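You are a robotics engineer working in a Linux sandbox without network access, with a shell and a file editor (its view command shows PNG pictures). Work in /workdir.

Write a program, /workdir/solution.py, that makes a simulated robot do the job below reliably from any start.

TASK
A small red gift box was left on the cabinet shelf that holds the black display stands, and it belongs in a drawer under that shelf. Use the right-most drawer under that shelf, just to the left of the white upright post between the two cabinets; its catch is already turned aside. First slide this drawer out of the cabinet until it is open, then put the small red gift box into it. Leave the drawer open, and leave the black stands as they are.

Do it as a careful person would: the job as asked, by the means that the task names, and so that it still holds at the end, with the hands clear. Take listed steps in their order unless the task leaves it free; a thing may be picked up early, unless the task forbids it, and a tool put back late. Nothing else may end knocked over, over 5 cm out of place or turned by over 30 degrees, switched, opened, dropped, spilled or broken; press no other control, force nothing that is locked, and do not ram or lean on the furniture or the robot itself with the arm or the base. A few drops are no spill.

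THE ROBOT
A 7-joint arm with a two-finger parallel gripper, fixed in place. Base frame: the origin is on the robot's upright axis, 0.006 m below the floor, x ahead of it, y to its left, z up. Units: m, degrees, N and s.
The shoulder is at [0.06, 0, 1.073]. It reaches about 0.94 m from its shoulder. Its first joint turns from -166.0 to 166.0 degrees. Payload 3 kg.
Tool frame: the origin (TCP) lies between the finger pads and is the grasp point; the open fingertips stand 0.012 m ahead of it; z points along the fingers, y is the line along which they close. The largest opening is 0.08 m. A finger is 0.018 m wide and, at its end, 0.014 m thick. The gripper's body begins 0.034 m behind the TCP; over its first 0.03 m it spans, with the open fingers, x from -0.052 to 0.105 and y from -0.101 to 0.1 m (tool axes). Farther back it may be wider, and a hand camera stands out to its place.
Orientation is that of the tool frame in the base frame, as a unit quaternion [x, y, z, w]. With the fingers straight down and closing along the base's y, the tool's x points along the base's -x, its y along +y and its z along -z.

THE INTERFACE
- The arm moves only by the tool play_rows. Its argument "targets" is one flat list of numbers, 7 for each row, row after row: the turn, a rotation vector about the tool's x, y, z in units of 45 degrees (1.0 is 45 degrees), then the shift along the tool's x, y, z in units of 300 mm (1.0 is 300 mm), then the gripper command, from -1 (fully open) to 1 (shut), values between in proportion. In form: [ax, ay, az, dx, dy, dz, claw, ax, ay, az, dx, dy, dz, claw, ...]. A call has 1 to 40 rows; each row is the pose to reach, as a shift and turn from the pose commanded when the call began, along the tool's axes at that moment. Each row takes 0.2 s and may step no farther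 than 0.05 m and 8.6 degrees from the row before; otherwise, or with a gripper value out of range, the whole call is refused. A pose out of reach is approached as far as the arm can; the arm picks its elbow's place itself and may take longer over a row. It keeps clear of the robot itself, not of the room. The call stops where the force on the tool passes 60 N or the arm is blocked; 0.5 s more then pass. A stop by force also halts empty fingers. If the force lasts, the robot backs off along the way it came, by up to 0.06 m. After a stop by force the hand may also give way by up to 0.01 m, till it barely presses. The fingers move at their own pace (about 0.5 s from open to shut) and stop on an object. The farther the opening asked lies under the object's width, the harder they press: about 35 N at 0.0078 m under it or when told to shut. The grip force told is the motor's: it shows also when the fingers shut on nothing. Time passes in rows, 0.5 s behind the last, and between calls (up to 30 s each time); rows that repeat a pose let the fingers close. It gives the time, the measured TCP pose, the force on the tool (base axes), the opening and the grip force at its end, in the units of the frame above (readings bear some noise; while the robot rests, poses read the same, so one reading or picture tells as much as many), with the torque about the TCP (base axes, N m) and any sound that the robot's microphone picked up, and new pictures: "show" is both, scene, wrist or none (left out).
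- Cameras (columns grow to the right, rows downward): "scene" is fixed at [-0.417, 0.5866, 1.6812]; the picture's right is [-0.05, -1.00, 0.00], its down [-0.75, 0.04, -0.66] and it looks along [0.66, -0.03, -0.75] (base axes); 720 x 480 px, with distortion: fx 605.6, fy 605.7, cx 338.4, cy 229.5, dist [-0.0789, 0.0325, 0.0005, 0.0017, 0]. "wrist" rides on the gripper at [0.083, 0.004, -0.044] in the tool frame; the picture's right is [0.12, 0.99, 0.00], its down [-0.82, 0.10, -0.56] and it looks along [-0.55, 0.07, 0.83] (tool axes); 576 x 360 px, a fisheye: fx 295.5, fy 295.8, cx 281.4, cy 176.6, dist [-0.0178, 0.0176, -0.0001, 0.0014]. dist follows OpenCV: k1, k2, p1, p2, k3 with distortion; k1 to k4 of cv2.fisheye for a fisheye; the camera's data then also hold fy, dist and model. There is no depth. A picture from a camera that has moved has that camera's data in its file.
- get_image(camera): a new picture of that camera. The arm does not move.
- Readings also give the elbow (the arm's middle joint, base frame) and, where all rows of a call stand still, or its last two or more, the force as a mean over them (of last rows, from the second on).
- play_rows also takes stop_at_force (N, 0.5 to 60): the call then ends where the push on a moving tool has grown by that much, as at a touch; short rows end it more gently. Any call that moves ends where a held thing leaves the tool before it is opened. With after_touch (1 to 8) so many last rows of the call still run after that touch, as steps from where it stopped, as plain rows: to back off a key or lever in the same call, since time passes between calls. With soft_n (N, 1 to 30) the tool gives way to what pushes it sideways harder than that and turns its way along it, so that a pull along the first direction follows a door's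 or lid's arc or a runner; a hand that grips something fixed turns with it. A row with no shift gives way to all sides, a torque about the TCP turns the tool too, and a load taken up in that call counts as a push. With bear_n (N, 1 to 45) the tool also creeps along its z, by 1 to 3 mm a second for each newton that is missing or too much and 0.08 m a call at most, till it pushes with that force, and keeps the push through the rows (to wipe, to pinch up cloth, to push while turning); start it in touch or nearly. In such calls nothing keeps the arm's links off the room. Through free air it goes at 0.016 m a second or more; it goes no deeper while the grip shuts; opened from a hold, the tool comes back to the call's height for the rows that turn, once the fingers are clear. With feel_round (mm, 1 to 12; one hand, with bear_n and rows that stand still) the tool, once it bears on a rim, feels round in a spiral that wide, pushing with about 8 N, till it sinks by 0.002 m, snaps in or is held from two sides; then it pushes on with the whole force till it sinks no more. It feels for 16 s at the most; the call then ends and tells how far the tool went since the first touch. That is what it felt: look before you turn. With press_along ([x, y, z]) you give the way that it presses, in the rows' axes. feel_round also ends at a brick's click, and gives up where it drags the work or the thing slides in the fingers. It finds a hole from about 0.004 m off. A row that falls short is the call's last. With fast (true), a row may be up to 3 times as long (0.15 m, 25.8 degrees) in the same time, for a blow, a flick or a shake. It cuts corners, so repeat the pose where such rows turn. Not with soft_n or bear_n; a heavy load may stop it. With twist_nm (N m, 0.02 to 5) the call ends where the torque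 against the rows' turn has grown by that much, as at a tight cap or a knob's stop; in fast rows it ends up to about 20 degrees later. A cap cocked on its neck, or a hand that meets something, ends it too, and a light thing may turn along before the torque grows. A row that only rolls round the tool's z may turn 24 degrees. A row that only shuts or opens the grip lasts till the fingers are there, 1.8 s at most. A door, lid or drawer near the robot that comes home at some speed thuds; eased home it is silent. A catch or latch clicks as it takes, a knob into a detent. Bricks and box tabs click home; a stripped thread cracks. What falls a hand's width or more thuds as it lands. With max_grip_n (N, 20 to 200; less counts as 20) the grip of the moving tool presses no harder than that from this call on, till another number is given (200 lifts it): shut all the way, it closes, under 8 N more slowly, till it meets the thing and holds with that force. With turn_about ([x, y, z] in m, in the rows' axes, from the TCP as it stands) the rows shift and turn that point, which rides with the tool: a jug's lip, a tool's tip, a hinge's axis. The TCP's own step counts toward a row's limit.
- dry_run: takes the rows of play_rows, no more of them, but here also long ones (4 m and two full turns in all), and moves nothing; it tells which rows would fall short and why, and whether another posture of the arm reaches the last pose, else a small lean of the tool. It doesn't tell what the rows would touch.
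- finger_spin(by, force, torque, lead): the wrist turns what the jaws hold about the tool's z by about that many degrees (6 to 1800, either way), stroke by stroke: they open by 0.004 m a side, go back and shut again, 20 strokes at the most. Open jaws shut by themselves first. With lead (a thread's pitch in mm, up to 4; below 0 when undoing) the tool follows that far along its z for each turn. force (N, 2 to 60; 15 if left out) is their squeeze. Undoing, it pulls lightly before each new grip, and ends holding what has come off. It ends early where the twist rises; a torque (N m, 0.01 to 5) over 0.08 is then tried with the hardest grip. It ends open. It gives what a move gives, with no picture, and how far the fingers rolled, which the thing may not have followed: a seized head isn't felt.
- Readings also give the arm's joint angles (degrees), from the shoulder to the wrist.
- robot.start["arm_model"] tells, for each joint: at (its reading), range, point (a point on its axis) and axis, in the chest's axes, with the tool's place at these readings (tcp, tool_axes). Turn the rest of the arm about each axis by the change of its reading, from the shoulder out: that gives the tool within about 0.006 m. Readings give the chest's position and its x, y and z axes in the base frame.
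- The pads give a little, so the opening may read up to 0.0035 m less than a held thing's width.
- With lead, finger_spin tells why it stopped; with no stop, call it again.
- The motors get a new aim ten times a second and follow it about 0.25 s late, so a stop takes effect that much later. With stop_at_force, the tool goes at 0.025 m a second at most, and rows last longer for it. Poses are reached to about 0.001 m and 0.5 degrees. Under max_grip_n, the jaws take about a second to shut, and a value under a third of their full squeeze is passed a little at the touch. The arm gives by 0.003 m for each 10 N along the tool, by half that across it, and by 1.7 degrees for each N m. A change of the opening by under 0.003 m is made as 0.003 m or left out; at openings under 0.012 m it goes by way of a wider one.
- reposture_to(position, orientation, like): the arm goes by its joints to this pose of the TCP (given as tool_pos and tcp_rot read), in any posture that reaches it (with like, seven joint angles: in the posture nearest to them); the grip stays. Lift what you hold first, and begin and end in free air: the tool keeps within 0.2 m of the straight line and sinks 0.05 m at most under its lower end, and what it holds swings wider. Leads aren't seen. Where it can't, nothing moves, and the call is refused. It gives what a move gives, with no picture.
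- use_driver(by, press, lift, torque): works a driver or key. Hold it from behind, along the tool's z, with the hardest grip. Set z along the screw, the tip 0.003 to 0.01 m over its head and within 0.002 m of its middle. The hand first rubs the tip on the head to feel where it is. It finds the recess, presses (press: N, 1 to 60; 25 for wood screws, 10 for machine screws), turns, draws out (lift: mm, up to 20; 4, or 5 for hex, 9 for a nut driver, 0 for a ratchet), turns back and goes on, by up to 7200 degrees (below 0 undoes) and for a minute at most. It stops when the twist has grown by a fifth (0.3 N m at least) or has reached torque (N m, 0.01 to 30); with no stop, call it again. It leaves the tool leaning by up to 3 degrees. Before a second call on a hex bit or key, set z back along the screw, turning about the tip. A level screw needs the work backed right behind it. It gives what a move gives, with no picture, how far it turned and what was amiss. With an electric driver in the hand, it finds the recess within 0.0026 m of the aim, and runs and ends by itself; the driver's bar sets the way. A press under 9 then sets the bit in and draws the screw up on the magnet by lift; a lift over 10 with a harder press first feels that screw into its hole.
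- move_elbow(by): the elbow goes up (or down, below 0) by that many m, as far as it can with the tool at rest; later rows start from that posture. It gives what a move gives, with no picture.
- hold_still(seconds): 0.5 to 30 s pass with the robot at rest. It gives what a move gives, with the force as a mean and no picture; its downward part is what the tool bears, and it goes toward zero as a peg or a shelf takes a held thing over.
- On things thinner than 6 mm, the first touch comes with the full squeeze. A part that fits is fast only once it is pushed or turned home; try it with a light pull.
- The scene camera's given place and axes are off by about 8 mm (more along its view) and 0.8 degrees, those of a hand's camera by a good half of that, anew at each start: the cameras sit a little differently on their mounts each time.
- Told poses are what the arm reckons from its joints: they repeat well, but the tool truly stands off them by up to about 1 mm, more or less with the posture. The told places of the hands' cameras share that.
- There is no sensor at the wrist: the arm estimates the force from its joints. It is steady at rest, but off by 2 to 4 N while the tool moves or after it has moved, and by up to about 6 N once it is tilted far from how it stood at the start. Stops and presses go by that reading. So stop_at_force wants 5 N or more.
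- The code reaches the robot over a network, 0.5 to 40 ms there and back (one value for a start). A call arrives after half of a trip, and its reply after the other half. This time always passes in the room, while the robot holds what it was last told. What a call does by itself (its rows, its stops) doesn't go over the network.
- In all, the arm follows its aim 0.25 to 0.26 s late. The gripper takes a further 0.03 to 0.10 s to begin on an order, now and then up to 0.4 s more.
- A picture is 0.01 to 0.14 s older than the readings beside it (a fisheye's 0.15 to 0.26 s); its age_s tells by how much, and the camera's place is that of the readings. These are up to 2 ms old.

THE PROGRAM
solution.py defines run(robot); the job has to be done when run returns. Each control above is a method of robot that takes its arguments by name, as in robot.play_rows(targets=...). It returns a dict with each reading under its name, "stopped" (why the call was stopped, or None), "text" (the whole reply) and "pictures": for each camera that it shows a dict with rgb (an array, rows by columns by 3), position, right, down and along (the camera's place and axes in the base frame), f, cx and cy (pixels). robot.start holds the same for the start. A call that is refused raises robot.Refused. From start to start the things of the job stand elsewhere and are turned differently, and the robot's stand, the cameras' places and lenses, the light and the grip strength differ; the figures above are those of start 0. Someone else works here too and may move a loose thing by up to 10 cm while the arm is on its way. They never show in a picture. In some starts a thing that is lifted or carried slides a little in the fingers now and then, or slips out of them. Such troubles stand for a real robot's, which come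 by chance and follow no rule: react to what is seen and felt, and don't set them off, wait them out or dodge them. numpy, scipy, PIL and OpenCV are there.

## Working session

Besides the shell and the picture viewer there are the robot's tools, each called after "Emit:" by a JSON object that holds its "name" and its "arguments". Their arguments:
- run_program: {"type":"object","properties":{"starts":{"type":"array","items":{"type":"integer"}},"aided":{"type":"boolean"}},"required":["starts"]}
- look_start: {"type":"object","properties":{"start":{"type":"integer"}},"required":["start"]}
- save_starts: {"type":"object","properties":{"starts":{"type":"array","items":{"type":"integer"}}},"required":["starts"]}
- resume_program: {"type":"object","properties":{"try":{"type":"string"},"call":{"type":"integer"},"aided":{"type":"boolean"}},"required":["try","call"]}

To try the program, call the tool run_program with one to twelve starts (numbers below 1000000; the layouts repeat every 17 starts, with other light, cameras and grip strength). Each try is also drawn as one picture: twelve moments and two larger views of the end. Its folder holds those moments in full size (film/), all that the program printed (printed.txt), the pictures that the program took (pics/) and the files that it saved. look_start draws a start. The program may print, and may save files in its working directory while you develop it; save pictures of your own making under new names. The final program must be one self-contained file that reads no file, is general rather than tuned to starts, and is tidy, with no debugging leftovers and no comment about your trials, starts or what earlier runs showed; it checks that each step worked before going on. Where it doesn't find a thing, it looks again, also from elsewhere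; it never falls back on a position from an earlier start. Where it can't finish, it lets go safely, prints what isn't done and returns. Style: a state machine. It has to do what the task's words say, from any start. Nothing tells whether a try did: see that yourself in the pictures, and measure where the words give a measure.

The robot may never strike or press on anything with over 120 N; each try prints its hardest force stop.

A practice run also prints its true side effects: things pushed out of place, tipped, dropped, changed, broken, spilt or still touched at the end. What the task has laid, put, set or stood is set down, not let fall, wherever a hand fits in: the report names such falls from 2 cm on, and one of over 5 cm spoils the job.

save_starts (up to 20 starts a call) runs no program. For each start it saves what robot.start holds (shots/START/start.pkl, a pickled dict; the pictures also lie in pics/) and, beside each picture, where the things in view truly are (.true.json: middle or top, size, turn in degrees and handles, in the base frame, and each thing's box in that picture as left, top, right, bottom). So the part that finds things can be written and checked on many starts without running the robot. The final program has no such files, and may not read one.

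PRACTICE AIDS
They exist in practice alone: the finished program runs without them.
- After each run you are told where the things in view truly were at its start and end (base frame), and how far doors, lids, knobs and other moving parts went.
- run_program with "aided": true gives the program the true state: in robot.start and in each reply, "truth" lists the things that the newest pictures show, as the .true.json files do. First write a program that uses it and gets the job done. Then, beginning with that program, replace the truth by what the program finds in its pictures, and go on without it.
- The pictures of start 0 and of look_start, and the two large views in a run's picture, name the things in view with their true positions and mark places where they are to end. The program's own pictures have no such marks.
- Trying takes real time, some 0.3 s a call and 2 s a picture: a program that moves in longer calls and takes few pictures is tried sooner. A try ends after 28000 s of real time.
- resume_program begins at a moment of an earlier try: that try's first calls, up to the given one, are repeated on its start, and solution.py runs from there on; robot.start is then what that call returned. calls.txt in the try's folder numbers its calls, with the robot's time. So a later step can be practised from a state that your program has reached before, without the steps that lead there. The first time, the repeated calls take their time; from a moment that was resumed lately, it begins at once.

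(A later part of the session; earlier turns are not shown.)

```bash
cd /workdir && ls . src dev runs && wc -l src/* dev/*.py && cat src/00_head.py src/10_camera.py src/20_cabinet.py src/30_box.py
```

```text
.:
dev
pics
runs
shots
solution.py
src
start0

dev:
aided.py
base.py
cam.py
dr.py
dr2.py
e1.py
e2.py
hand.py
lib.py
logger.py
m0.png
m1.png
m2.png
mast.py
mont.py
ortho.py
plan_all.py
plan_test.py
pull.py
stats.py
t.py
w.png
wm.py

runs:
004_start3
005_start3
006_start3
007_start1
007_start3
008_start1
008_start2
008_start3
008_start4
009_start0
009_start10
009_start11
009_start13
009_start15
009_start16
009_start5
009_start6
009_start8
009_start9

src:
00_head.py
10_camera.py
20_cabinet.py
30_box.py
40_kin.py
50_plan.py
60_arm.py
   43 src/00_head.py
   77 src/10_camera.py
   59 src/20_cabinet.py
   31 src/30_box.py
  108 src/40_kin.py
  257 src/50_plan.py
   79 src/60_arm.py
   60 dev/aided.py
   47 dev/base.py
   24 dev/cam.py
   23 dev/dr.py
   14 dev/dr2.py
   24 dev/e1.py
   38 dev/e2.py
   18 dev/hand.py
   10 dev/lib.py
   27 dev/logger.py
   29 dev/mast.py
    9 dev/mont.py
   22 dev/ortho.py
   22 dev/plan_all.py
   17 dev/plan_test.py
   23 dev/pull.py
   14 dev/stats.py
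    4 dev/t.py
   10 dev/wm.py
 1089 total
"""Open the right-most drawer of the short cabinet and put the red gift box into it.

The cabinet frame has its origin in the handle of the shut drawer, x into the cabinet,
y to the left and z up. Cabinet measures are nominal: they are multiplied by the scale
that the cameras find. Lengths are in metres and angles in degrees unless noted.
"""
import itertools
from dataclasses import dataclass, replace

import cv2
import numpy as np
from scipy.optimize import least_squares
from scipy.spatial import cKDTree
from scipy.spatial.transform import Rotation

UP = np.array([0.0, 0.0, 1.0])


class StepFailed(Exception):
    """A step did not work; the state machine decides how to go on."""


def unit(v):
    v = np.asarray(v, float)
    return v / np.maximum(np.linalg.norm(v, axis=-1, keepdims=True), 1e-12)


def turn(axes, *degrees):
    """Rotation matrix from Euler angles."""
    angles = degrees if len(degrees) > 1 else degrees[0]
    return Rotation.from_euler(axes, angles, degrees=True).as_matrix()


def tool_axes(yaw, pitch, roll=0.0):
    """Tool pointing along yaw and down by pitch; at roll 0 the camera is under the hand."""
    level = np.array([[0.0, 0.0, 1.0], [0.0, 1.0, 0.0], [-1.0, 0.0, 0.0]])
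    return turn("ZY", yaw, pitch) @ level @ turn("z", roll)


def grid(*ranges):
    return np.array(list(itertools.product(*ranges)), float)


# ------------------------------------------------------------------------------ cameras

@dataclass
class View:
    """A picture with its camera. The rows of axes are right, down and along."""
    rgb: np.ndarray
    usable: np.ndarray
    position: np.ndarray
    axes: np.ndarray
    focal: np.ndarray
    middle: np.ndarray
    dist: np.ndarray
    fisheye: bool

    @classmethod
    def of(cls, reply, camera):
        picture = reply["pictures"][camera]
        rgb = np.ascontiguousarray(picture["rgb"], np.uint8)
        axes = Rotation.from_matrix([picture[k] for k in ("right", "down", "along")])
        view = cls(rgb, np.ones(rgb.shape[:2], np.uint8), np.array(picture["position"], float),
                   axes.as_matrix(), np.array([picture["f"], picture.get("fy", picture["f"])]),
                   np.array([picture["cx"], picture["cy"]]),
                   np.array(picture.get("dist", np.zeros(5)), float),
                   picture.get("model") == "fisheye")
        if camera == "wrist":
            view._mask_fingers(reply)
        return view

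    def _mask_fingers(self, reply):
        rot = Rotation.from_quat(reply["tcp_rot"]).as_matrix()
        side = reply["finger_gap"] / 2
        finger = np.vstack([grid((-0.016, 0.016), (side - 0.007, side + 0.021), (0.018,)),
                            grid((-0.016, 0.016), (side - 0.007, side + 0.034), (-0.02,))])
        for mirror in (1, -1):
            outline = self.project(reply["tool_pos"] + (finger * (1, mirror, 1)) @ rot.T)
            cv2.fillConvexPoly(self.usable, cv2.convexHull(outline.astype(np.int32)), 0)

    def remounted(self, error):
        """The same picture with the camera shifted and turned (radians) in its own axes."""
        return replace(self, position=self.position + error[:3] @ self.axes,
                       axes=Rotation.from_rotvec(error[3:]).as_matrix().T @ self.axes)

    def project(self, points):
        """Pixels of base-frame points; what the lens cannot see lands far outside."""
        x, y, z = np.moveaxis((points - self.position) @ self.axes.T, -1, 0)
        d = self.dist
        if self.fisheye:
            radius = np.hypot(x, y) + 1e-12
            angle = np.arctan2(radius, z)
            gain = angle * np.polyval([*d[::-1], 1], np.minimum(angle, 1.3) ** 2) / radius
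            return np.stack([x * gain, y * gain], -1) * self.focal + self.middle
        x, y = x / np.maximum(z, 1e-4), y / np.maximum(z, 1e-4)
        r2 = x * x + y * y
        gain = np.polyval([d[4], d[1], d[0], 1], r2)
        flat = np.stack([x * gain + 2 * d[2] * x * y + d[3] * (r2 + 2 * x * x),
                         y * gain + 2 * d[3] * x * y + d[2] * (r2 + 2 * y * y)], -1)
        return np.where(r2[..., None] < 1.2, flat, 9.0) * self.focal + self.middle

    def rays(self, pixels):
        (fx, fy), (cx, cy) = self.focal, self.middle
        matrix = np.array([[fx, 0, cx], [0, fy, cy], [0, 0, 1]])
        undistort = cv2.fisheye.undistortPoints if self.fisheye else cv2.undistortPoints
        flat = undistort(np.array(pixels, float).reshape(-1, 1, 2), matrix, self.dist)[:, 0]
        return unit(np.c_[flat, np.ones(len(flat))] @ self.axes)

    def shows(self, pixels):
        return sample(self.usable, pixels, cv2.INTER_NEAREST) > 0


def sample(image, pixels, mode=cv2.INTER_LINEAR):
    """Image values at pixels (..., 2), zero outside the image."""
    flat = np.asarray(pixels, np.float32).reshape(-1, 2)
    padded = np.vstack([flat, np.zeros((1024 - len(flat) % 1024, 2), np.float32)])
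    values = cv2.remap(image, padded.reshape(-1, 1024, 2), None, mode)
    return values.reshape(len(padded), -1)[:len(flat)].reshape(pixels.shape[:-1] + image.shape[2:])


# -------------------------------------------------------------------------- the cabinet

HANDLE_HEIGHT = 0.90
TRAVEL = 0.25
SHELF_Z = 0.115
FRONT_X, FRONT_BACK_X, FRONT_HALF, FRONT_LOW, FRONT_TOP = 0.025, 0.041, 0.14, -0.062, 0.078
TRAY_X, TRAY_BACK_X, TRAY_HALF, TRAY_FLOOR, TRAY_TOP = 0.050, 0.283, 0.116, -0.052, 0.045


@dataclass
class Cabinet:
    origin: np.ndarray
    yaw: float
    scale: float
    opening: float = 0.0

    @property
    def axes(self):
        return turn("z", self.yaw)

    def at(self, nominal):
        """Base-frame position of nominal cabinet coordinates."""
        return self.origin + self.scale * np.asarray(nominal, float) @ self.axes.T

    def in_drawer(self, nominal):
        """The same for coordinates that slide with the drawer."""
        return self.at(np.asarray(nominal, float) - (self.opening, 0, 0))

    def nominal(self, points):
        return (points - self.origin) @ self.axes / self.scale

    def drawer_blocks(self):
        wall = TRAY_HALF + 0.01
        return np.array([
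            [(FRONT_X, -FRONT_HALF, FRONT_LOW), (FRONT_BACK_X, FRONT_HALF, FRONT_TOP)],
            [(FRONT_BACK_X, -wall, FRONT_LOW), (TRAY_X, wall, TRAY_TOP)],
            [(FRONT_BACK_X, -wall, FRONT_LOW), (TRAY_BACK_X, -TRAY_HALF, TRAY_TOP)],
            [(FRONT_BACK_X, TRAY_HALF, FRONT_LOW), (TRAY_BACK_X, wall, TRAY_TOP)],
            [(FRONT_BACK_X, -wall, FRONT_LOW), (TRAY_BACK_X, wall, TRAY_FLOOR)],
            [(-0.003, -0.035, -0.008), (FRONT_X, 0.035, 0.008)]]) - (self.opening, 0, 0)

    def blocks(self):
        """The furniture as (low corner, high corner) blocks in nominal coordinates."""
        return np.concatenate([self.drawer_blocks(), [
            [(FRONT_X, -3, -2), (1, 3, SHELF_Z)],           # body
            [(0.013, -3, FRONT_TOP), (0.04, 3, 0.12)],      # black rail
            [(-0.008, -0.07, 0.086), (0.02, -0.03, 0.106)],  # tab of the turned catch
            [(0.006, -0.07, 0.086), (0.02, 0.012, 0.106)],  # its arm
            [(-0.008, 0.25, -0.01), (0.03, 3, 0.106)],      # handles and catches to the left
            [(-0.008, -3, -0.01), (0.03, -0.3, 0.106)],     # and to the right
            [(0.018, -3, -2), (1, -0.143, 3)],              # post and long cabinet
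            [(0.018, 0.29, 0), (1, 3, 3)],                  # glass doors
            [(0.085, -3, 0), (1, 3, 0.175)],                # front prongs of the stands
            [(0.125, -3, 0), (1, 3, 0.208)],                # their back prongs
            [(0.065, -3, 0.394), (1, 3, 3)],                # upper shelf and what it holds
            [(0.0, -3, 0.66), (1, 3, 3)],                   # top frame
            [(0.3, -3, -2), (1, 3, 3)]]])                   # back wall


# ------------------------------------------------------------------------- the gift box

BOX_SIZE = np.array([0.04, 0.05, 0.10])
CORNERS = grid(*[(-0.5, 0.5)] * 3)


@dataclass
class Box:
    centre: np.ndarray
    axes: np.ndarray
    size: np.ndarray

    def at(self, fractions):
        return self.centre + (fractions * self.size) @ self.axes.T

    def distance(self, points):
        block = np.array([[-self.size / 2, self.size / 2]])
        return block_distance((points - self.centre) @ self.axes, block)

    def moved(self, pos, rot):
        return Box(pos + rot @ self.centre, rot @ self.axes, self.size)

    def seen_from(self, pos, rot):
        return self.moved(-rot.T @ pos, rot.T)

    def upright(self):
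        """The box's axis that points most nearly up, and the height along it."""
        k = np.argmax(np.abs(self.axes[2]))
        return self.axes[:, k] * np.sign(self.axes[2, k]), self.size[k]
```

```bash
cd /workdir && cat src/40_kin.py src/50_plan.py
```

```text
# --------------------------------------------------------------------------- kinematics

# Spheres (x, y, z, radius) that cover the hand without its fingers, in tool axes.
HAND_SPHERES = np.array(
    [(0, y, -0.053, 0.022) for y in np.linspace(-0.081, 0.081, 7)]
    + [(0, y, -0.082, 0.030) for y in (-0.074, -0.037, 0, 0.037, 0.074)]
    + [(0, -0.064, -0.120, 0.028), (0, 0.076, -0.108, 0.024), (0, 0, -0.130, 0.048)]
    + [(0.088, 0, -0.051, 0.022), (0.050, 0, -0.070, 0.012)]
    + [(-0.040, y, z, 0.015) for y in (-0.011, 0.011) for z in (-0.045, -0.068)])

# The robot's own stand, foot and camera mast as (low corner, high corner) in the base frame.
ROBOT_BLOCKS = np.array([
    [(-0.23, -0.16, 0.00), (0.18, 0.23, 0.745)],
    [(-0.10, -0.09, 0.70), (0.14, 0.09, 0.88)],
    [(-0.20, 0.14, 0.70), (-0.14, 0.20, 1.60)],
    [(-0.25, 0.08, 1.49), (-0.07, 0.30, 1.64)]])


def finger_spheres(gap):
    side = gap / 2
    return np.array([(0, sign * (side + out), z, r) for sign in (-1, 1) for out, z, r in
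                     ((0.007, 0.003, 0.010), (0.011, -0.012, 0.011), (0.016, -0.027, 0.012))])


def block_distance(points, blocks):
    """Signed distance from points (..., 3) to the nearest axis-aligned block."""
    columns = np.ascontiguousarray(np.moveaxis(points, -1, 0))
    nearest = np.inf
    for low, high in blocks:
        x, y, z = (np.maximum(a - column, column - b) for column, a, b in zip(columns, low, high))
        outside = np.sqrt(sum(np.maximum(beyond, 0) ** 2 for beyond in (x, y, z)))
        nearest = np.minimum(nearest, outside + np.minimum(np.maximum(np.maximum(x, y), z), 0))
    return nearest


class ArmModel:
    """Kinematics for many postures at once; joint angles are rows of radians."""

    def __init__(self, start):
        model = start["arm_model"]
        chest, origin = np.array(start["chest axes"]), np.array(start["chest position"])
        self.zero = np.radians(model["at"])
        self.low, self.high = np.radians(model["range"]).T
        self.points = origin + np.array(model["point"]) @ chest
        self.axes = unit(np.array(model["axis"]) @ chest)
        self.tcp = origin + np.array(model["tcp"]) @ chest
        self.tool = Rotation.from_matrix((np.array(model["tool_axes"]) @ chest).T).as_matrix()
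        self.shoulder = self.points[0]
        p, a = self.points, self.axes
        spheres = (
            [(0, p[0] - d * UP, 0.068) for d in (0.07, 0.14, 0.21)]
            + [(1, p[1] + d * a[1], 0.064) for d in (-0.07, 0.0, 0.07)]
            + [(1, p[1] + d * a[2], 0.064) for d in (0.09, 0.17, 0.25)]
            + [(3, p[3] + d * a[3], 0.060) for d in (-0.055, 0.055)]
            + [(4, p[4] - d * a[4], 0.060) for d in (0.30, 0.22)]
            + [(4, p[4] - d * a[4] + s * a[5], r) for d, s, r in
               ((0.16, 0.055, 0.045), (0.08, 0.09, 0.036), (0.0, 0.08, 0.052), (0.0, 0.0, 0.055))]
            + [(5, p[6] + d * a[6], 0.050) for d in (-0.085, -0.145)])
        self.links, self.centres, self.radii = (np.array(column) for column in zip(*spheres))
        self.trunk = self.links <= 1
        self.wrist = np.linalg.norm(self.centres - p[4], axis=1) < 0.15

    def _chain(self, q):
        """Rotation and shift of each link against the model's posture."""
        rot, shift = np.tile(np.eye(3), (len(q), 1, 1)), np.zeros((len(q), 3))
        rots, shifts = [], []
        for angle, axis, point in zip((q - self.zero).T, self.axes, self.points):
            cross = np.cross(np.eye(3), axis)
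            step = (np.eye(3) + np.sin(angle)[:, None, None] * cross
                    + (1 - np.cos(angle))[:, None, None] * (cross @ cross))
            shift = shift + np.einsum("nij,nj->ni", rot, point - step @ point)
            rot = rot @ step
            rots.append(rot)
            shifts.append(shift)
        return np.stack(rots, 1), np.stack(shifts, 1)

    def body(self, q):
        """TCP positions, tool axes and the centres of the arm's spheres."""
        rots, shifts = self._chain(q)
        centres = np.einsum("nkij,kj->nki", rots[:, self.links], self.centres)
        return (rots[:, 6] @ self.tcp + shifts[:, 6], rots[:, 6] @ self.tool,
                centres + shifts[:, self.links])

    def joint_room(self, q):
        """Degrees left to the nearest joint limit."""
        return np.degrees(np.minimum(q - self.low, self.high - q).min(-1))

    def solve(self, pos, rot, seeds, rounds=30):
        """Damped least-squares inverse kinematics; also tells which postures arrived."""
        q = np.array(seeds, float)
        for _ in range(rounds):
            rots, shifts = self._chain(q)
            tcp = rots[:, 6] @ self.tcp + shifts[:, 6]
            twist = Rotation.from_matrix(rot @ (rots[:, 6] @ self.tool).transpose(0, 2, 1))
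            error = np.hstack([pos - tcp, 0.3 * twist.as_rotvec()])
            arrived = np.linalg.norm(error, axis=1) < 5e-4
            if arrived.all():
                break
            axes = np.einsum("nkij,kj->nki", rots, self.axes)
            points = np.einsum("nkij,kj->nki", rots, self.points) + shifts
            jac_t = np.concatenate([np.cross(axes, tcp[:, None] - points), 0.3 * axes], 2)
            normal = jac_t.transpose(0, 2, 1) @ jac_t + 2e-4 * np.eye(6)
            step = (jac_t @ np.linalg.solve(normal, error[..., None]))[..., 0]
            step /= np.maximum(1, np.abs(step).max(1, keepdims=True) / 0.4)
            q = np.clip(q + step, self.low, self.high)
        return q, arrived


# ----------------------------------------------------------------------------- planning

OPEN = 0.08
HANDLE_GAP = 0.04
LINK_MARGIN = 0.02
TRANSIT_MARGIN = 0.025


@dataclass
class Room:
    """What is known to be in the way."""
    cabinet: Cabinet = None
    box: Box = None
    on_shelf: cKDTree = None
    in_tray: cKDTree = None
    doubt: float = 0.0

    def distance(self, points):
        nearest = np.full(points.shape[:-1], 0.15)
        if self.cabinet:
            nominal = block_distance(self.cabinet.nominal(points), self.cabinet.blocks())
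            nearest = nominal * self.cabinet.scale
        if self.box:
            nearest = np.minimum(nearest, self.box.distance(points))
        for things in (self.on_shelf, self.in_tray):
            if things is not None:
                nearest = np.minimum(nearest, things.query(points, distance_upper_bound=0.12)[0])
        return nearest - self.doubt

    def around(self, pos, rot, spheres):
        """Least room left around spheres that ride on the tool, for poses of any shape."""
        centres = pos[..., None, :] + spheres[:, :3] @ np.swapaxes(rot, -1, -2)
        return (self.distance(centres) - spheres[:, 3]).min(-1)


def hand_spheres(gap):
    return np.vstack([HAND_SPHERES, finger_spheres(gap)])


def tightness(room):
    """Cost of passing something this closely; infinite where it would touch."""
    return np.where(room > 0.001, 6 * np.exp(-np.maximum(room, 0) / 0.007), np.inf)


def subdivide(pos, rot, parts):
    """Poses along the straight legs between waypoints, shaped (candidates, waypoints, ...)."""
    positions, rotations = [pos[:, 0]], [rot[:, 0]]
    for k in range(pos.shape[1] - 1):
        swing = Rotation.from_matrix(rot[:, k + 1] @ rot[:, k].transpose(0, 2, 1)).as_rotvec()
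        for t in np.arange(1, parts + 1) / parts:
            positions.append(pos[:, k] + t * (pos[:, k + 1] - pos[:, k]))
            rotations.append(Rotation.from_rotvec(t * swing).as_matrix() @ rot[:, k])
    return np.stack(positions, 1), np.stack(rotations, 1)


class Planner:
    """Finds postures and joint routes that keep the arm off the room and off itself."""

    def __init__(self, model, room):
        self.model, self.room = model, room
        self.random = np.random.default_rng(0)

    def link_room(self, q):
        """Room beyond the margin between the links and the room, and within the robot."""
        m = self.model
        pos, rot, links = m.body(q)
        hand = pos[:, None] + HAND_SPHERES[:, :3] @ rot.transpose(0, 2, 1)
        centres = np.concatenate([links, hand], 1)
        radii = np.r_[m.radii, HAND_SPHERES[:, 3]]
        outer, far = (np.r_[part, np.ones(len(HAND_SPHERES), bool)] for part in (~m.trunk, m.wrist))
        apart = np.linalg.norm(centres[:, far, None] - links[:, None, m.trunk], axis=-1)
        return np.min([
            (self.room.distance(links[:, ~m.trunk]) - m.radii[~m.trunk]).min(1),
            (block_distance(centres[:, outer], ROBOT_BLOCKS) - radii[outer]).min(1),
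            (apart - radii[far, None] - m.radii[m.trunk]).min((1, 2))], 0) - LINK_MARGIN

    def choose(self, pos, rot, cost, q_now, seeds=16, keep=40):
        """Pick the best of the candidate tool paths that the arm can follow.

        Returns its index and its first posture. With one seed the path has to
        begin from the present posture.
        """
        order = np.argsort(cost)[:np.isfinite(cost).sum()]
        for first in range(0, min(len(order), 8 * keep), keep):
            picks = np.repeat(order[first:first + keep], seeds)
            q = self._seeds(pos[picks, 0])
            q[::seeds] = q_now
            q_first, effort = self._follow(pos[picks], rot[picks], q)
            total = cost[picks] + effort + 0.25 * np.linalg.norm(q_first - q_now, axis=1)
            if np.isfinite(total).any():
                return picks[np.argmin(total)], q_first[np.argmin(total)]
        raise StepFailed("the arm has no free way there")

    def _seeds(self, targets):
        spread = self.random.uniform(-1, 1, (len(targets), 7)) * [50, 30, 50, 20, 140, 45, 150]
        q = np.radians([0, 10, 0, 120, 0, 55, -45] + spread)
        away = targets - self.model.shoulder
        q[:, 0] += np.arctan2(away[:, 1], away[:, 0])
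        return q

    def _follow(self, pos, rot, seeds):
        """First postures of the paths, and a cost that is infinite where one cannot be followed."""
        m = self.model
        q_first, arrived = m.solve(pos[:, 0], rot[:, 0], seeds, 40)
        alive = np.flatnonzero(arrived)
        q, worst = q_first[alive], np.zeros(len(alive))
        for k in range(pos.shape[1]):
            if not len(alive):
                break
            before = q
            q, arrived = m.solve(pos[alive, k], rot[alive, k], before, 10)
            jump = np.degrees(np.abs(q - before)[:, :6].max(1))
            joints, links = m.joint_room(q), self.link_room(q)
            worst = np.maximum(worst, 3 * np.exp(-joints / 12) + np.exp(-np.abs(links) / 0.02)
                               + (jump / 25) ** 2 + 0.4 * q[:, 2] ** 2)
            good = arrived & (jump < 30) & (joints > 8) & (links > 0)
            alive, q, worst = alive[good], q[good], worst[good]
        effort = np.full(len(pos), np.inf)
        effort[alive] = worst
        return q_first, effort

    def _room_at(self, q, spheres):
        pos, rot, _ = self.model.body(q)
        return np.minimum(self.link_room(q), self.room.around(pos, rot, spheres))

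    def route(self, q_from, q_to, spheres):
        """Postures that lead to q_to along straight lines in joint space."""
        ends = np.array([q_from, q_to])
        end_room = self._room_at(ends, spheres)

        def is_free(a, b):
            q = np.linspace(a, b, int(np.abs(b - a).max() / 0.03) + 2)
            from_ends = np.linalg.norm(q[:, None] - ends, axis=-1)
            needed = np.minimum((end_room - 0.003 + 0.02 * from_ends).min(1), TRANSIT_MARGIN)
            return (self._room_at(q, spheres) >= needed).all()

        if is_free(q_from, q_to):
            return [q_to]
        outward, inward = [], []
        for spread in np.linspace(0.12, 0.8, 400):
            via = q_from + self.random.random() * (q_to - q_from) + self.random.normal(0, spread, 7)
            if self.model.joint_room(via) < 8 or self._room_at(via[None], spheres) < TRANSIT_MARGIN:
                continue
            leaves, arrives = is_free(q_from, via), is_free(via, q_to)
            if leaves and arrives:
                return [via, q_to]
            if leaves or arrives:
                (outward if leaves else inward).append(via)
                if spread > 0.3 and outward and inward and is_free(outward[-1], inward[-1]):
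                    return [outward[-1], inward[-1], q_to]
        raise StepFailed("no free route between two postures")


def view_poses(eye, target, mount_pos, mount_axes):
    """Tool poses that aim the wrist camera at a target from about that eye, with costs."""
    positions, rotations, costs = [], [], []
    for roll, *shift in grid((0, -25, 25, -60, 60), *[(0, -0.05, 0.05)] * 2, (0, 0.05, 0.1)):
        along = unit(target - eye - shift)
        right = unit(np.cross(UP, along))
        rot = np.c_[right, np.cross(along, right), along] @ turn("z", roll) @ mount_axes
        positions.append(eye + shift - rot @ mount_pos)
        rotations.append(rot)
        costs.append(abs(roll) / 60 + 20 * np.linalg.norm(shift))
    return np.array(positions), np.array(rotations), np.array(costs)


def handle_pulls(room):
    """Paths (before the handle, at it, pulled out) that pinch the bar from above and below."""
    cabinet = room.cabinet
    stops = [end for end in (TRAVEL, 0.19, 0.16, 0.13, 0.11) if end > cabinet.opening + 0.005]
    options = grid(range(-40, 41, 10), (0, 6, 12), (-90, 90), stops)
    rot = np.array([cabinet.axes @ tool_axes(*option[:3]) for option in options])
    grip = np.tile(cabinet.in_drawer((0, 0, 0)), (len(rot), 1))
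    end = cabinet.at(-options[:, 3:] * (1, 0, 0))
    pos = np.stack([grip - 0.06 * rot[:, :, 2], grip, end, end - 0.028 * cabinet.axes[:, 0]], 1)
    cost = 0.5 * tightness(room.around(grip, rot, hand_spheres(HANDLE_GAP)))
    cost += (options[:, 0] / 50) ** 2 + np.where(options[:, 3] < TRAVEL, 8 - 25 * options[:, 3], 0)
    return pos, np.repeat(rot[:, None], 4, 1), cost


def front_pulls(room):
    """Paths (above, behind the front panel, pulled out) that draw the drawer with shut fingers."""
    cabinet = room.cabinet
    options = grid((-0.04, 0, 0.04), (80, 90), (0, 180))
    rot = np.array([cabinet.axes @ tool_axes(0, pitch, roll) for _, pitch, roll in options])
    behind = cabinet.in_drawer([(FRONT_BACK_X + 0.026, y, FRONT_TOP - 0.004) for y in options[:, 0]])
    end = behind - (TRAVEL - cabinet.opening + 0.02) * cabinet.scale * cabinet.axes[:, 0]
    pos = np.stack([behind + 0.07 * UP, behind, end, end + 0.07 * UP], 1)
    cost = tightness(room.around(behind, rot, hand_spheres(0.02))) + 5 * np.abs(options[:, 0])
    return pos, np.repeat(rot[:, None], 4, 1), cost


def box_grips(room):
    """Grips from above on two opposite faces: positions, tool axes, widths and costs."""
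    box = room.box
    up, height = box.upright()
    grips = []
    for k, sign in itertools.product(range(3), (1, -1)):
        across, width = sign * box.axes[:, k], box.size[k]
        if abs(across @ up) > 0.5 or width > OPEN - 0.012:
            continue
        for lean, depth in grid(range(-50, 51, 5), (0.020, 0.014)):
            along = Rotation.from_rotvec(np.radians(lean) * across).apply(-up)
            grips.append((box.centre + (height / 2 - depth) * up,
                          np.c_[np.cross(across, along), across, along],
                          width, 150 * (0.02 - depth) + 20 * width))
    pos, rot, width, cost = (np.array(column) for column in zip(*grips))
    way_in = pos[:, None] - np.linspace(0, 0.08, 5)[:, None] * rot[:, None, :, 2]
    others = replace(room, box=None).around(way_in, rot[:, None], hand_spheres(OPEN)).min(1)
    palm = Room(box=box).around(pos, rot, HAND_SPHERES)
    return pos, rot, width, cost + tightness(others) + 0.1 * tightness(palm + 0.002)


def carries(room, pos, rot, held, count):
    """The best paths (lifted, past the shelf's edge, over the spot, set down) for a held box."""
    cabinet, room = room.cabinet, replace(room, box=None)
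    box = held.moved(pos, rot)
    up, height = box.upright()
    righted = Rotation.align_vectors(UP, up)[0].as_matrix() @ rot
    spots = grid(np.arange(0.09, 0.225, 0.01), np.arange(-0.08, 0.085, 0.01), (TRAY_FLOOR,))
    spots = cabinet.in_drawer(spots) + height / 2 * UP
    spots = spots[room.distance(spots + (0.03 - height / 2) * UP) > 0.5 * box.size.min() + 0.003]
    spins = np.arange(-120, 121, 10)
    end_rot = np.tile([turn("z", spin) @ righted for spin in spins], (len(spots), 1, 1))
    end = np.repeat(spots, len(spins), 0) - end_rot @ held.centre
    cost = (tightness(room.around(end, end_rot, hand_spheres(0.07)))
            + tightness(room.around(end + 0.025 * UP, end_rot, box_spheres(held)))
            + np.tile(np.abs(spins), len(spots)) / 300).reshape(len(spots), len(spins))
    if not np.isfinite(cost).any():
        return np.zeros((0, 5, 3)), np.zeros((0, 5, 3, 3)), np.zeros(0)
    best = cost.argmin(0) * len(spins) + np.arange(len(spins))
    best = best[np.argsort(cost.min(0))[:count]]
    end, end_rot, cost = end[best], end_rot[best], cost.ravel()[best]

    x, y, z = cabinet.nominal(box.centre)
    clear_z = cabinet.at((0, 0, SHELF_Z + 0.035 if z > SHELF_Z else TRAY_FLOOR + 0.02))[2]
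    lifted = pos + max(0.0, clear_z - box.at(CORNERS)[:, 2].min()) * UP
    detour = (min(x, -0.045) - x, np.clip(y, -0.07, 0.07) - y, 0)
    paths = []
    for share in (1.0, 0.5, 0.0):
        edge = lifted + cabinet.scale * cabinet.axes @ np.multiply(detour, (1, share, 1))
        for spot, spot_rot, spot_cost in zip(end, end_rot, cost):
            paths.append(([pos, lifted, edge, np.r_[spot[:2], lifted[2]], spot],
                          [rot, rot, rot, spot_rot, spot_rot], spot_cost + 1 - share))
    way, way_rot, cost = (np.array(column) for column in zip(*paths))
    fine, fine_rot = subdivide(way, way_rot, 4)
    load = np.vstack([hand_spheres(0.055), box_spheres(held)])
    passing = room.around(fine[:, 5:-1], fine_rot[:, 5:-1], load).min(1)
    return way, way_rot, cost + 0.5 * tightness(passing)


def box_spheres(held):
    """Points on a held box, as spheres of no size in tool axes."""
    points = held.at(grid(*[(-0.5, 0, 0.5)] * 3))
    return np.c_[points, np.zeros(len(points))]
```

```bash
cd /workdir && cat src/60_arm.py dev/aided.py dev/logger.py dev/lib.py dev/wm.py; nproc; free -g
```

```text
# ------------------------------------------------------------------------------- motion

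class Arm:
    """The robot's controls in terms of base-frame poses, with its latest readings."""

    ROW_S, ROW_DEGREES, MAX_ROWS = 0.2, 5.0, 40

    def __init__(self, robot, planner):
        self.robot, self.planner = robot, planner
        self._read(robot.start)
        self.claw = 1 - 2 * min(self.gap / OPEN, 1)

    def _read(self, reply):
        self.pos = np.array(reply["tool_pos"])
        self.rot = Rotation.from_quat(reply["tcp_rot"]).as_matrix()
        self.q = np.radians(reply["joint angles"])
        self.gap, self.squeeze = reply["finger_gap"], reply["gripper_force"]
        self.force = np.array(reply["ft_force"])
        return reply

    def _rows(self, swing, shift, fractions, **options):
        targets = [float(value) for t in fractions
                   for value in (*(t * swing / 45), *(t * shift / 0.3), self.claw)]
        return self._read(self.robot.play_rows(targets=targets, **options))

    def rest(self, rows=1, **options):
        return self._rows(np.zeros(3), np.zeros(3), [0] * rows, **options)

    def grip(self, gap, **options):
        self.claw = float(np.clip(1 - 2 * gap / OPEN, -1, 1))
        self.rest(3, **options)

    def picture(self, camera="wrist"):
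        """A picture taken at rest, so that it agrees with the readings."""
        return View.of(self.rest(show=camera), camera)

    def line(self, pos, rot=None, speed=0.1, **options):
        """Move the tool straight; returns why the robot stopped early, or None."""
        rot = self.rot if rot is None else rot
        for _ in range(4):
            shift = self.rot.T @ (pos - self.pos)
            swing = Rotation.from_matrix(self.rot.T @ rot).as_rotvec(degrees=True)
            rows = int(max(np.linalg.norm(shift) / (speed * self.ROW_S),
                           np.linalg.norm(swing) / self.ROW_DEGREES)) + 1
            fractions = np.arange(1, rows + 1)[:self.MAX_ROWS] / rows
            stopped = self._rows(swing, shift, fractions, **options)["stopped"]
            if stopped or rows <= self.MAX_ROWS:
                return stopped
        return "the tool does not arrive"

    def free_line(self, pos, rot=None, speed=0.1, **options):
        """A straight move on which nothing should be met."""
        stopped = self.line(pos, rot, speed, **options)
        if stopped:
            raise StepFailed(f"a move was stopped: {stopped}")

    def travel(self, q_goal):
        """Go to a posture with an empty hand, along a checked route."""
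        for corner in self.planner.route(self.q, q_goal, hand_spheres(self.gap)):
            self._reposture(corner)

    def _reposture(self, q, splits=3):
        if np.abs(q - self.q).max() < np.radians(70) or not splits:
            pos, rot, _ = self.planner.model.body(q[None])
            try:
                reply = self._read(self.robot.reposture_to(
                    position=pos[0].tolist(), like=np.degrees(q).tolist(),
                    orientation=Rotation.from_matrix(rot[0]).as_quat().tolist()))
            except self.robot.Refused:
                if not splits:
                    raise
            else:
                if reply["stopped"]:
                    raise StepFailed(f"a move was stopped: {reply['stopped']}")
                return
        self._reposture((self.q + q) / 2, splits - 1)
        self._reposture(q, splits - 1)


def run(robot):
    room=Room(); pl=Planner(ArmModel(robot.start),room); arm=Arm(robot,pl)
    w=View.of(robot.start,'wrist'); mp=arm.rot.T@(w.position-arm.pos); ma=w.axes@arm.rot
    def upd():
        for t in robot.truth:
            if t['name']=='short cabinet fourth drawer' and 'now' in t:
                a=-unit(t['axis']); s=t['shut_open'][1]/0.25
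                if room.cabinet is None: room.cabinet=Cabinet(np.array(t['handles'][0])+a*t['now'],np.degrees(np.arctan2(a[1],a[0])),s)
                room.cabinet.opening=t['now']/s
            if t['name']=='gift box': room.box=Box(np.array(t['centre']),turn('z',t['yaw']),np.array(t['size']))
    def look(eye,target,tag,both=False):
        pos,rot,cost=view_poses(eye,target,mp,ma)
        cost=cost+tightness(room.around(pos,rot,hand_spheres(OPEN))-0.02)
        i,q=pl.choose(pos[:,None],rot[:,None],cost,arm.q,seeds=6,keep=25)
        arm.travel(q); arm.rest(show='both' if both else 'wrist'); robot.note(tag,cost[i]); upd()
    upd(); c=room.cabinet; out=-c.axes[:,0]
    look(c.at((-0.30,0.05,0.32)),c.at((0.03,0.05,0.08)),'cab')
    look(c.at((-0.19,0.17,0.17)),c.at((0.03,0.05,0.06)),'cab')
    look(c.at((-0.19,-0.10,0.15)),c.at((0.03,0.02,0.06)),'cab')
    pos,rot,cost=handle_pulls(room)
    i,q=pl.choose(*subdivide(pos,rot,5),cost,arm.q); robot.note('pull',cost[i],c.axes.T@rot[i,0,:,2],c.nominal(pos[i,2]))
    arm.travel(q); arm.picture(); robot.note('handle'); arm.grip(HANDLE_GAP)
    arm.line(pos[i,1]-rot[i,0,:,2]*0.02,rot[i,0]); arm.line(pos[i,1],rot[i,0],0.02,stop_at_force=10)
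    arm.grip(0,max_grip_n=200,soft_n=12); arm.rest(); robot.note('gripped')
    L=(pos[i,2]-pos[i,1])@out
    arm.line(arm.pos+out*(L-0.012),speed=0.05,soft_n=12); robot.note('pulled')
    if L>0.24*c.scale: arm.line(arm.pos+out*0.02,speed=0.01,stop_at_force=10); arm.line(arm.pos-out*0.003,speed=0.02)
    arm.grip(HANDLE_GAP); arm.line(arm.pos+out*0.028,show='wrist'); c.opening=L/c.scale; upd(); arm.grip(OPEN)
    look(c.in_drawer((0.0,0.07,0.34)),c.in_drawer((0.16,0.0,0.02)),'tray')
    if c.opening<0.24:
        pos,rot,cost=front_pulls(room)
        i,q=pl.choose(*subdivide(pos,rot,4),cost,arm.q); robot.note('front',cost)
        arm.grip(0.02); arm.travel(q); arm.line(pos[i,1],rot[i,1],0.04)
        arm.line(pos[i,2]-out*0.015,speed=0.03); arm.line(arm.pos+out*0.02,speed=0.01,stop_at_force=10)
        arm.line(arm.pos-out*0.012); arm.line(arm.pos+UP*0.07,show='wrist'); upd(); arm.grip(OPEN)
        look(c.in_drawer((0.0,0.07,0.34)),c.in_drawer((0.16,0.0,0.02)),'tray')
    look(c.in_drawer((0.07,-0.06,0.33)),c.in_drawer((0.17,-0.02,0.02)),'tray')
    P=[Box(np.array(t['centre']),turn('z',t['yaw']),np.array(t['size'])).at(grid(*[np.linspace(-.5,.5,12)]*2,(-.5,.5))) for t in robot.truth if 'size' in t and 'centre' in t and c.nominal(np.array(t['centre']))[0]<0.02 and abs(c.nominal(np.array(t['centre']))[2])<0.06]
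    if P: room.in_tray=cKDTree(np.vstack(P))
    b=c.nominal(room.box.centre)
    for e in ((-0.17,-0.11,0.17),(-0.2,-0.04,0.13),(-0.2,0.04,0.17),(-0.17,0.11,0.14)):
        look(c.at(b+e),c.at(b+(0,0,0.02)),'box')
    gp,gr,gw,gc=box_grips(room); rows=[]
    for k in np.argsort(gc)[:24]:
        if not np.isfinite(gc[k]): break
        for w_,r_,c_ in zip(*carries(room,gp[k],gr[k],room.box.seen_from(gp[k],gr[k]),3)):
            rows.append((np.vstack([gp[k]-0.08*gr[k][:,2],w_]),np.concatenate([gr[k][None],r_]),gw[k],gc[k]+c_))
    pos,rot,width,cost=(np.array(x) for x in zip(*rows))
    i,q=pl.choose(*subdivide(pos,rot,3),cost,arm.q,seeds=8); robot.note('grip',cost[i],cost.min(),width[i],(c.axes.T@rot[i,0]).T.ravel(),c.nominal(pos[i,-1]))
    held=room.box.seen_from(pos[i,1],rot[i,1]); old=room.box.centre
    arm.travel(q); arm.picture(); upd(); robot.note('pregrip',room.box.centre-old)
    if np.linalg.norm(room.box.centre-old)>0.005: return
    arm.free_line(pos[i,1],rot[i,1],0.05); arm.picture(); robot.note('atgrip'); arm.grip(0,max_grip_n=25)
    arm.free_line(pos[i,2],rot[i,2],0.04); arm.picture(); robot.note('held')
    for k in (3,4): arm.free_line(pos[i,k],rot[i,k],0.08)
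    arm.free_line(pos[i,5]+UP*0.03,rot[i,5],0.08); arm.rest(show='both'); robot.note('held')
    arm.line(pos[i,5]-UP*0.008,rot[i,5],0.01,stop_at_force=6); robot.note('down',arm.pos-pos[i,5])
    arm.grip(min(OPEN,arm.gap+0.02)); arm.line(arm.pos+UP*0.1); arm.grip(OPEN); arm.picture(); upd()
    look(c.in_drawer((0.0,0.07,0.34)),c.in_drawer((0.16,0.0,0.02)),'end')
    look(c.in_drawer((0.07,-0.06,0.33)),c.in_drawer((0.17,-0.02,0.02)),'end')

import pickle as _pk, time as _tm
np.set_printoptions(precision=4,suppress=True,linewidth=200)
class _Log:
    def __init__(s,r): s._r=r; s.start=r.start; s.Refused=r.Refused; s.log=[('start',{},s._slim(r.start))]; s.f=open('trace.txt','w'); s.last=r.start; s.seen={}; s._t(r.start)
    def _slim(s,rep): return {k:v for k,v in rep.items() if k not in('scene','wrist')}
    def _t(s,rep):
        if rep.get('truth'): s.truth=rep['truth']
    def __getattr__(s,n):
        fn=getattr(s._r,n)
        def g(**kw):
            o={k:v for k,v in kw.items() if k not in('targets','position','orientation','like')}
            try: rep=fn(**kw)
            except s.Refused as e: print('REFUSED',n,e,file=s.f); raise
            s.log.append((n,kw,s._slim(rep))); s.last=rep; s._t(rep)
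            dq=np.abs(np.array(kw['like'])-rep['joint angles']).max().round(1) if 'like' in kw else len(kw.get('targets',[]))//7
            print(len(s.log)-1,rep.get('clock'),n[:4],dq,o or '',rep.get('tool_pos'),[round(x) for x in rep.get('joint angles',[])],rep.get('ft_force'),rep.get('finger_gap'),rep.get('gripper_force'),rep['stopped'] or '',[l for l in rep['text'].split('\n') if 'sound' in l or 'heard' in l] or '',file=s.f,flush=True)
            return rep
        return g
    def note(s,*a): print('#',*a,file=s.f,flush=True); s.log[-1][2].setdefault('notes',[]).append(a)
_run=run
def run(robot):
    global LOG
    LOG=_Log(robot)
    try: _run(LOG)
    finally:
        _pk.dump(LOG.log,open('log.pkl','wb')); LOG.note('cpu',_tm.process_time())
import glob,pickle,json,sys,time
for f in sorted(glob.glob('/workdir/src/[0-8]*.py')): exec(compile(open(f).read(),f,'exec'),globals())
np.set_printoptions(precision=3,suppress=True,linewidth=220)
def load(s): return pickle.load(open(f'/workdir/shots/{s}/start.pkl','rb'))
def truth(s): return json.load(open(f'/workdir/shots/{s}/pics/000_scene.true.json'))['things']+json.load(open(f'/workdir/shots/{s}/pics/000_wrist.true.json'))['things']
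def frame_from_truth(T):
    N={t['name']:t for t in T if 'centre' in t}
    dr=N['short cabinet fourth drawer']; a=-unit(dr['axis']); h=np.array(dr['handles'][0])+a*dr['now']
    M=np.array([a,np.cross(UP,a),UP]).T
    return h,M,dr['shut_open'][1]/0.25,N
import sys,glob,cv2,numpy as np
d=sys.argv[1]; cam=sys.argv[2] if len(sys.argv)>2 else 'wrist'
fs=sorted(glob.glob(f'{d}/pics/*_{cam}.png'))
if len(sys.argv)>3: fs=eval('fs['+sys.argv[3]+']')
ims=[]
for f in fs:
    im=cv2.imread(f); cv2.putText(im,f.split('/')[-1][:3],(5,20),0,0.6,(0,255,0),2); ims.append(im)
c=3 if cam=='wrist' else 2
while len(ims)%c: ims.append(ims[0]*0)
cv2.imwrite('/workdir/dev/w.png',np.vstack([np.hstack(ims[i:i+c]) for i in range(0,len(ims),c)]))
2
               total        used        free      shared  buff/cache   available
Mem:               3           0           3           0           0           3
Swap:              0           0           0
```

```bash
cd /workdir && python3 - <<'E'
import cv2,numpy as np
for k,rng in enumerate([range(0,6),range(6,12),range(12,18)]):
    ims=[]
    for s in rng:
        im=cv2.imread(f'shots/{s}/pics/000_scene.png'); cv2.putText(im,str(s),(5,25),0,0.9,(0,255,0),2); ims.append(im)
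    cv2.imwrite(f'dev/m{k}.png',np.vstack([np.hstack(ims[i:i+2]) for i in range(0,6,2)]))
E
python3 dev/wm.py runs/009_start0
```

```text
(no output)
```

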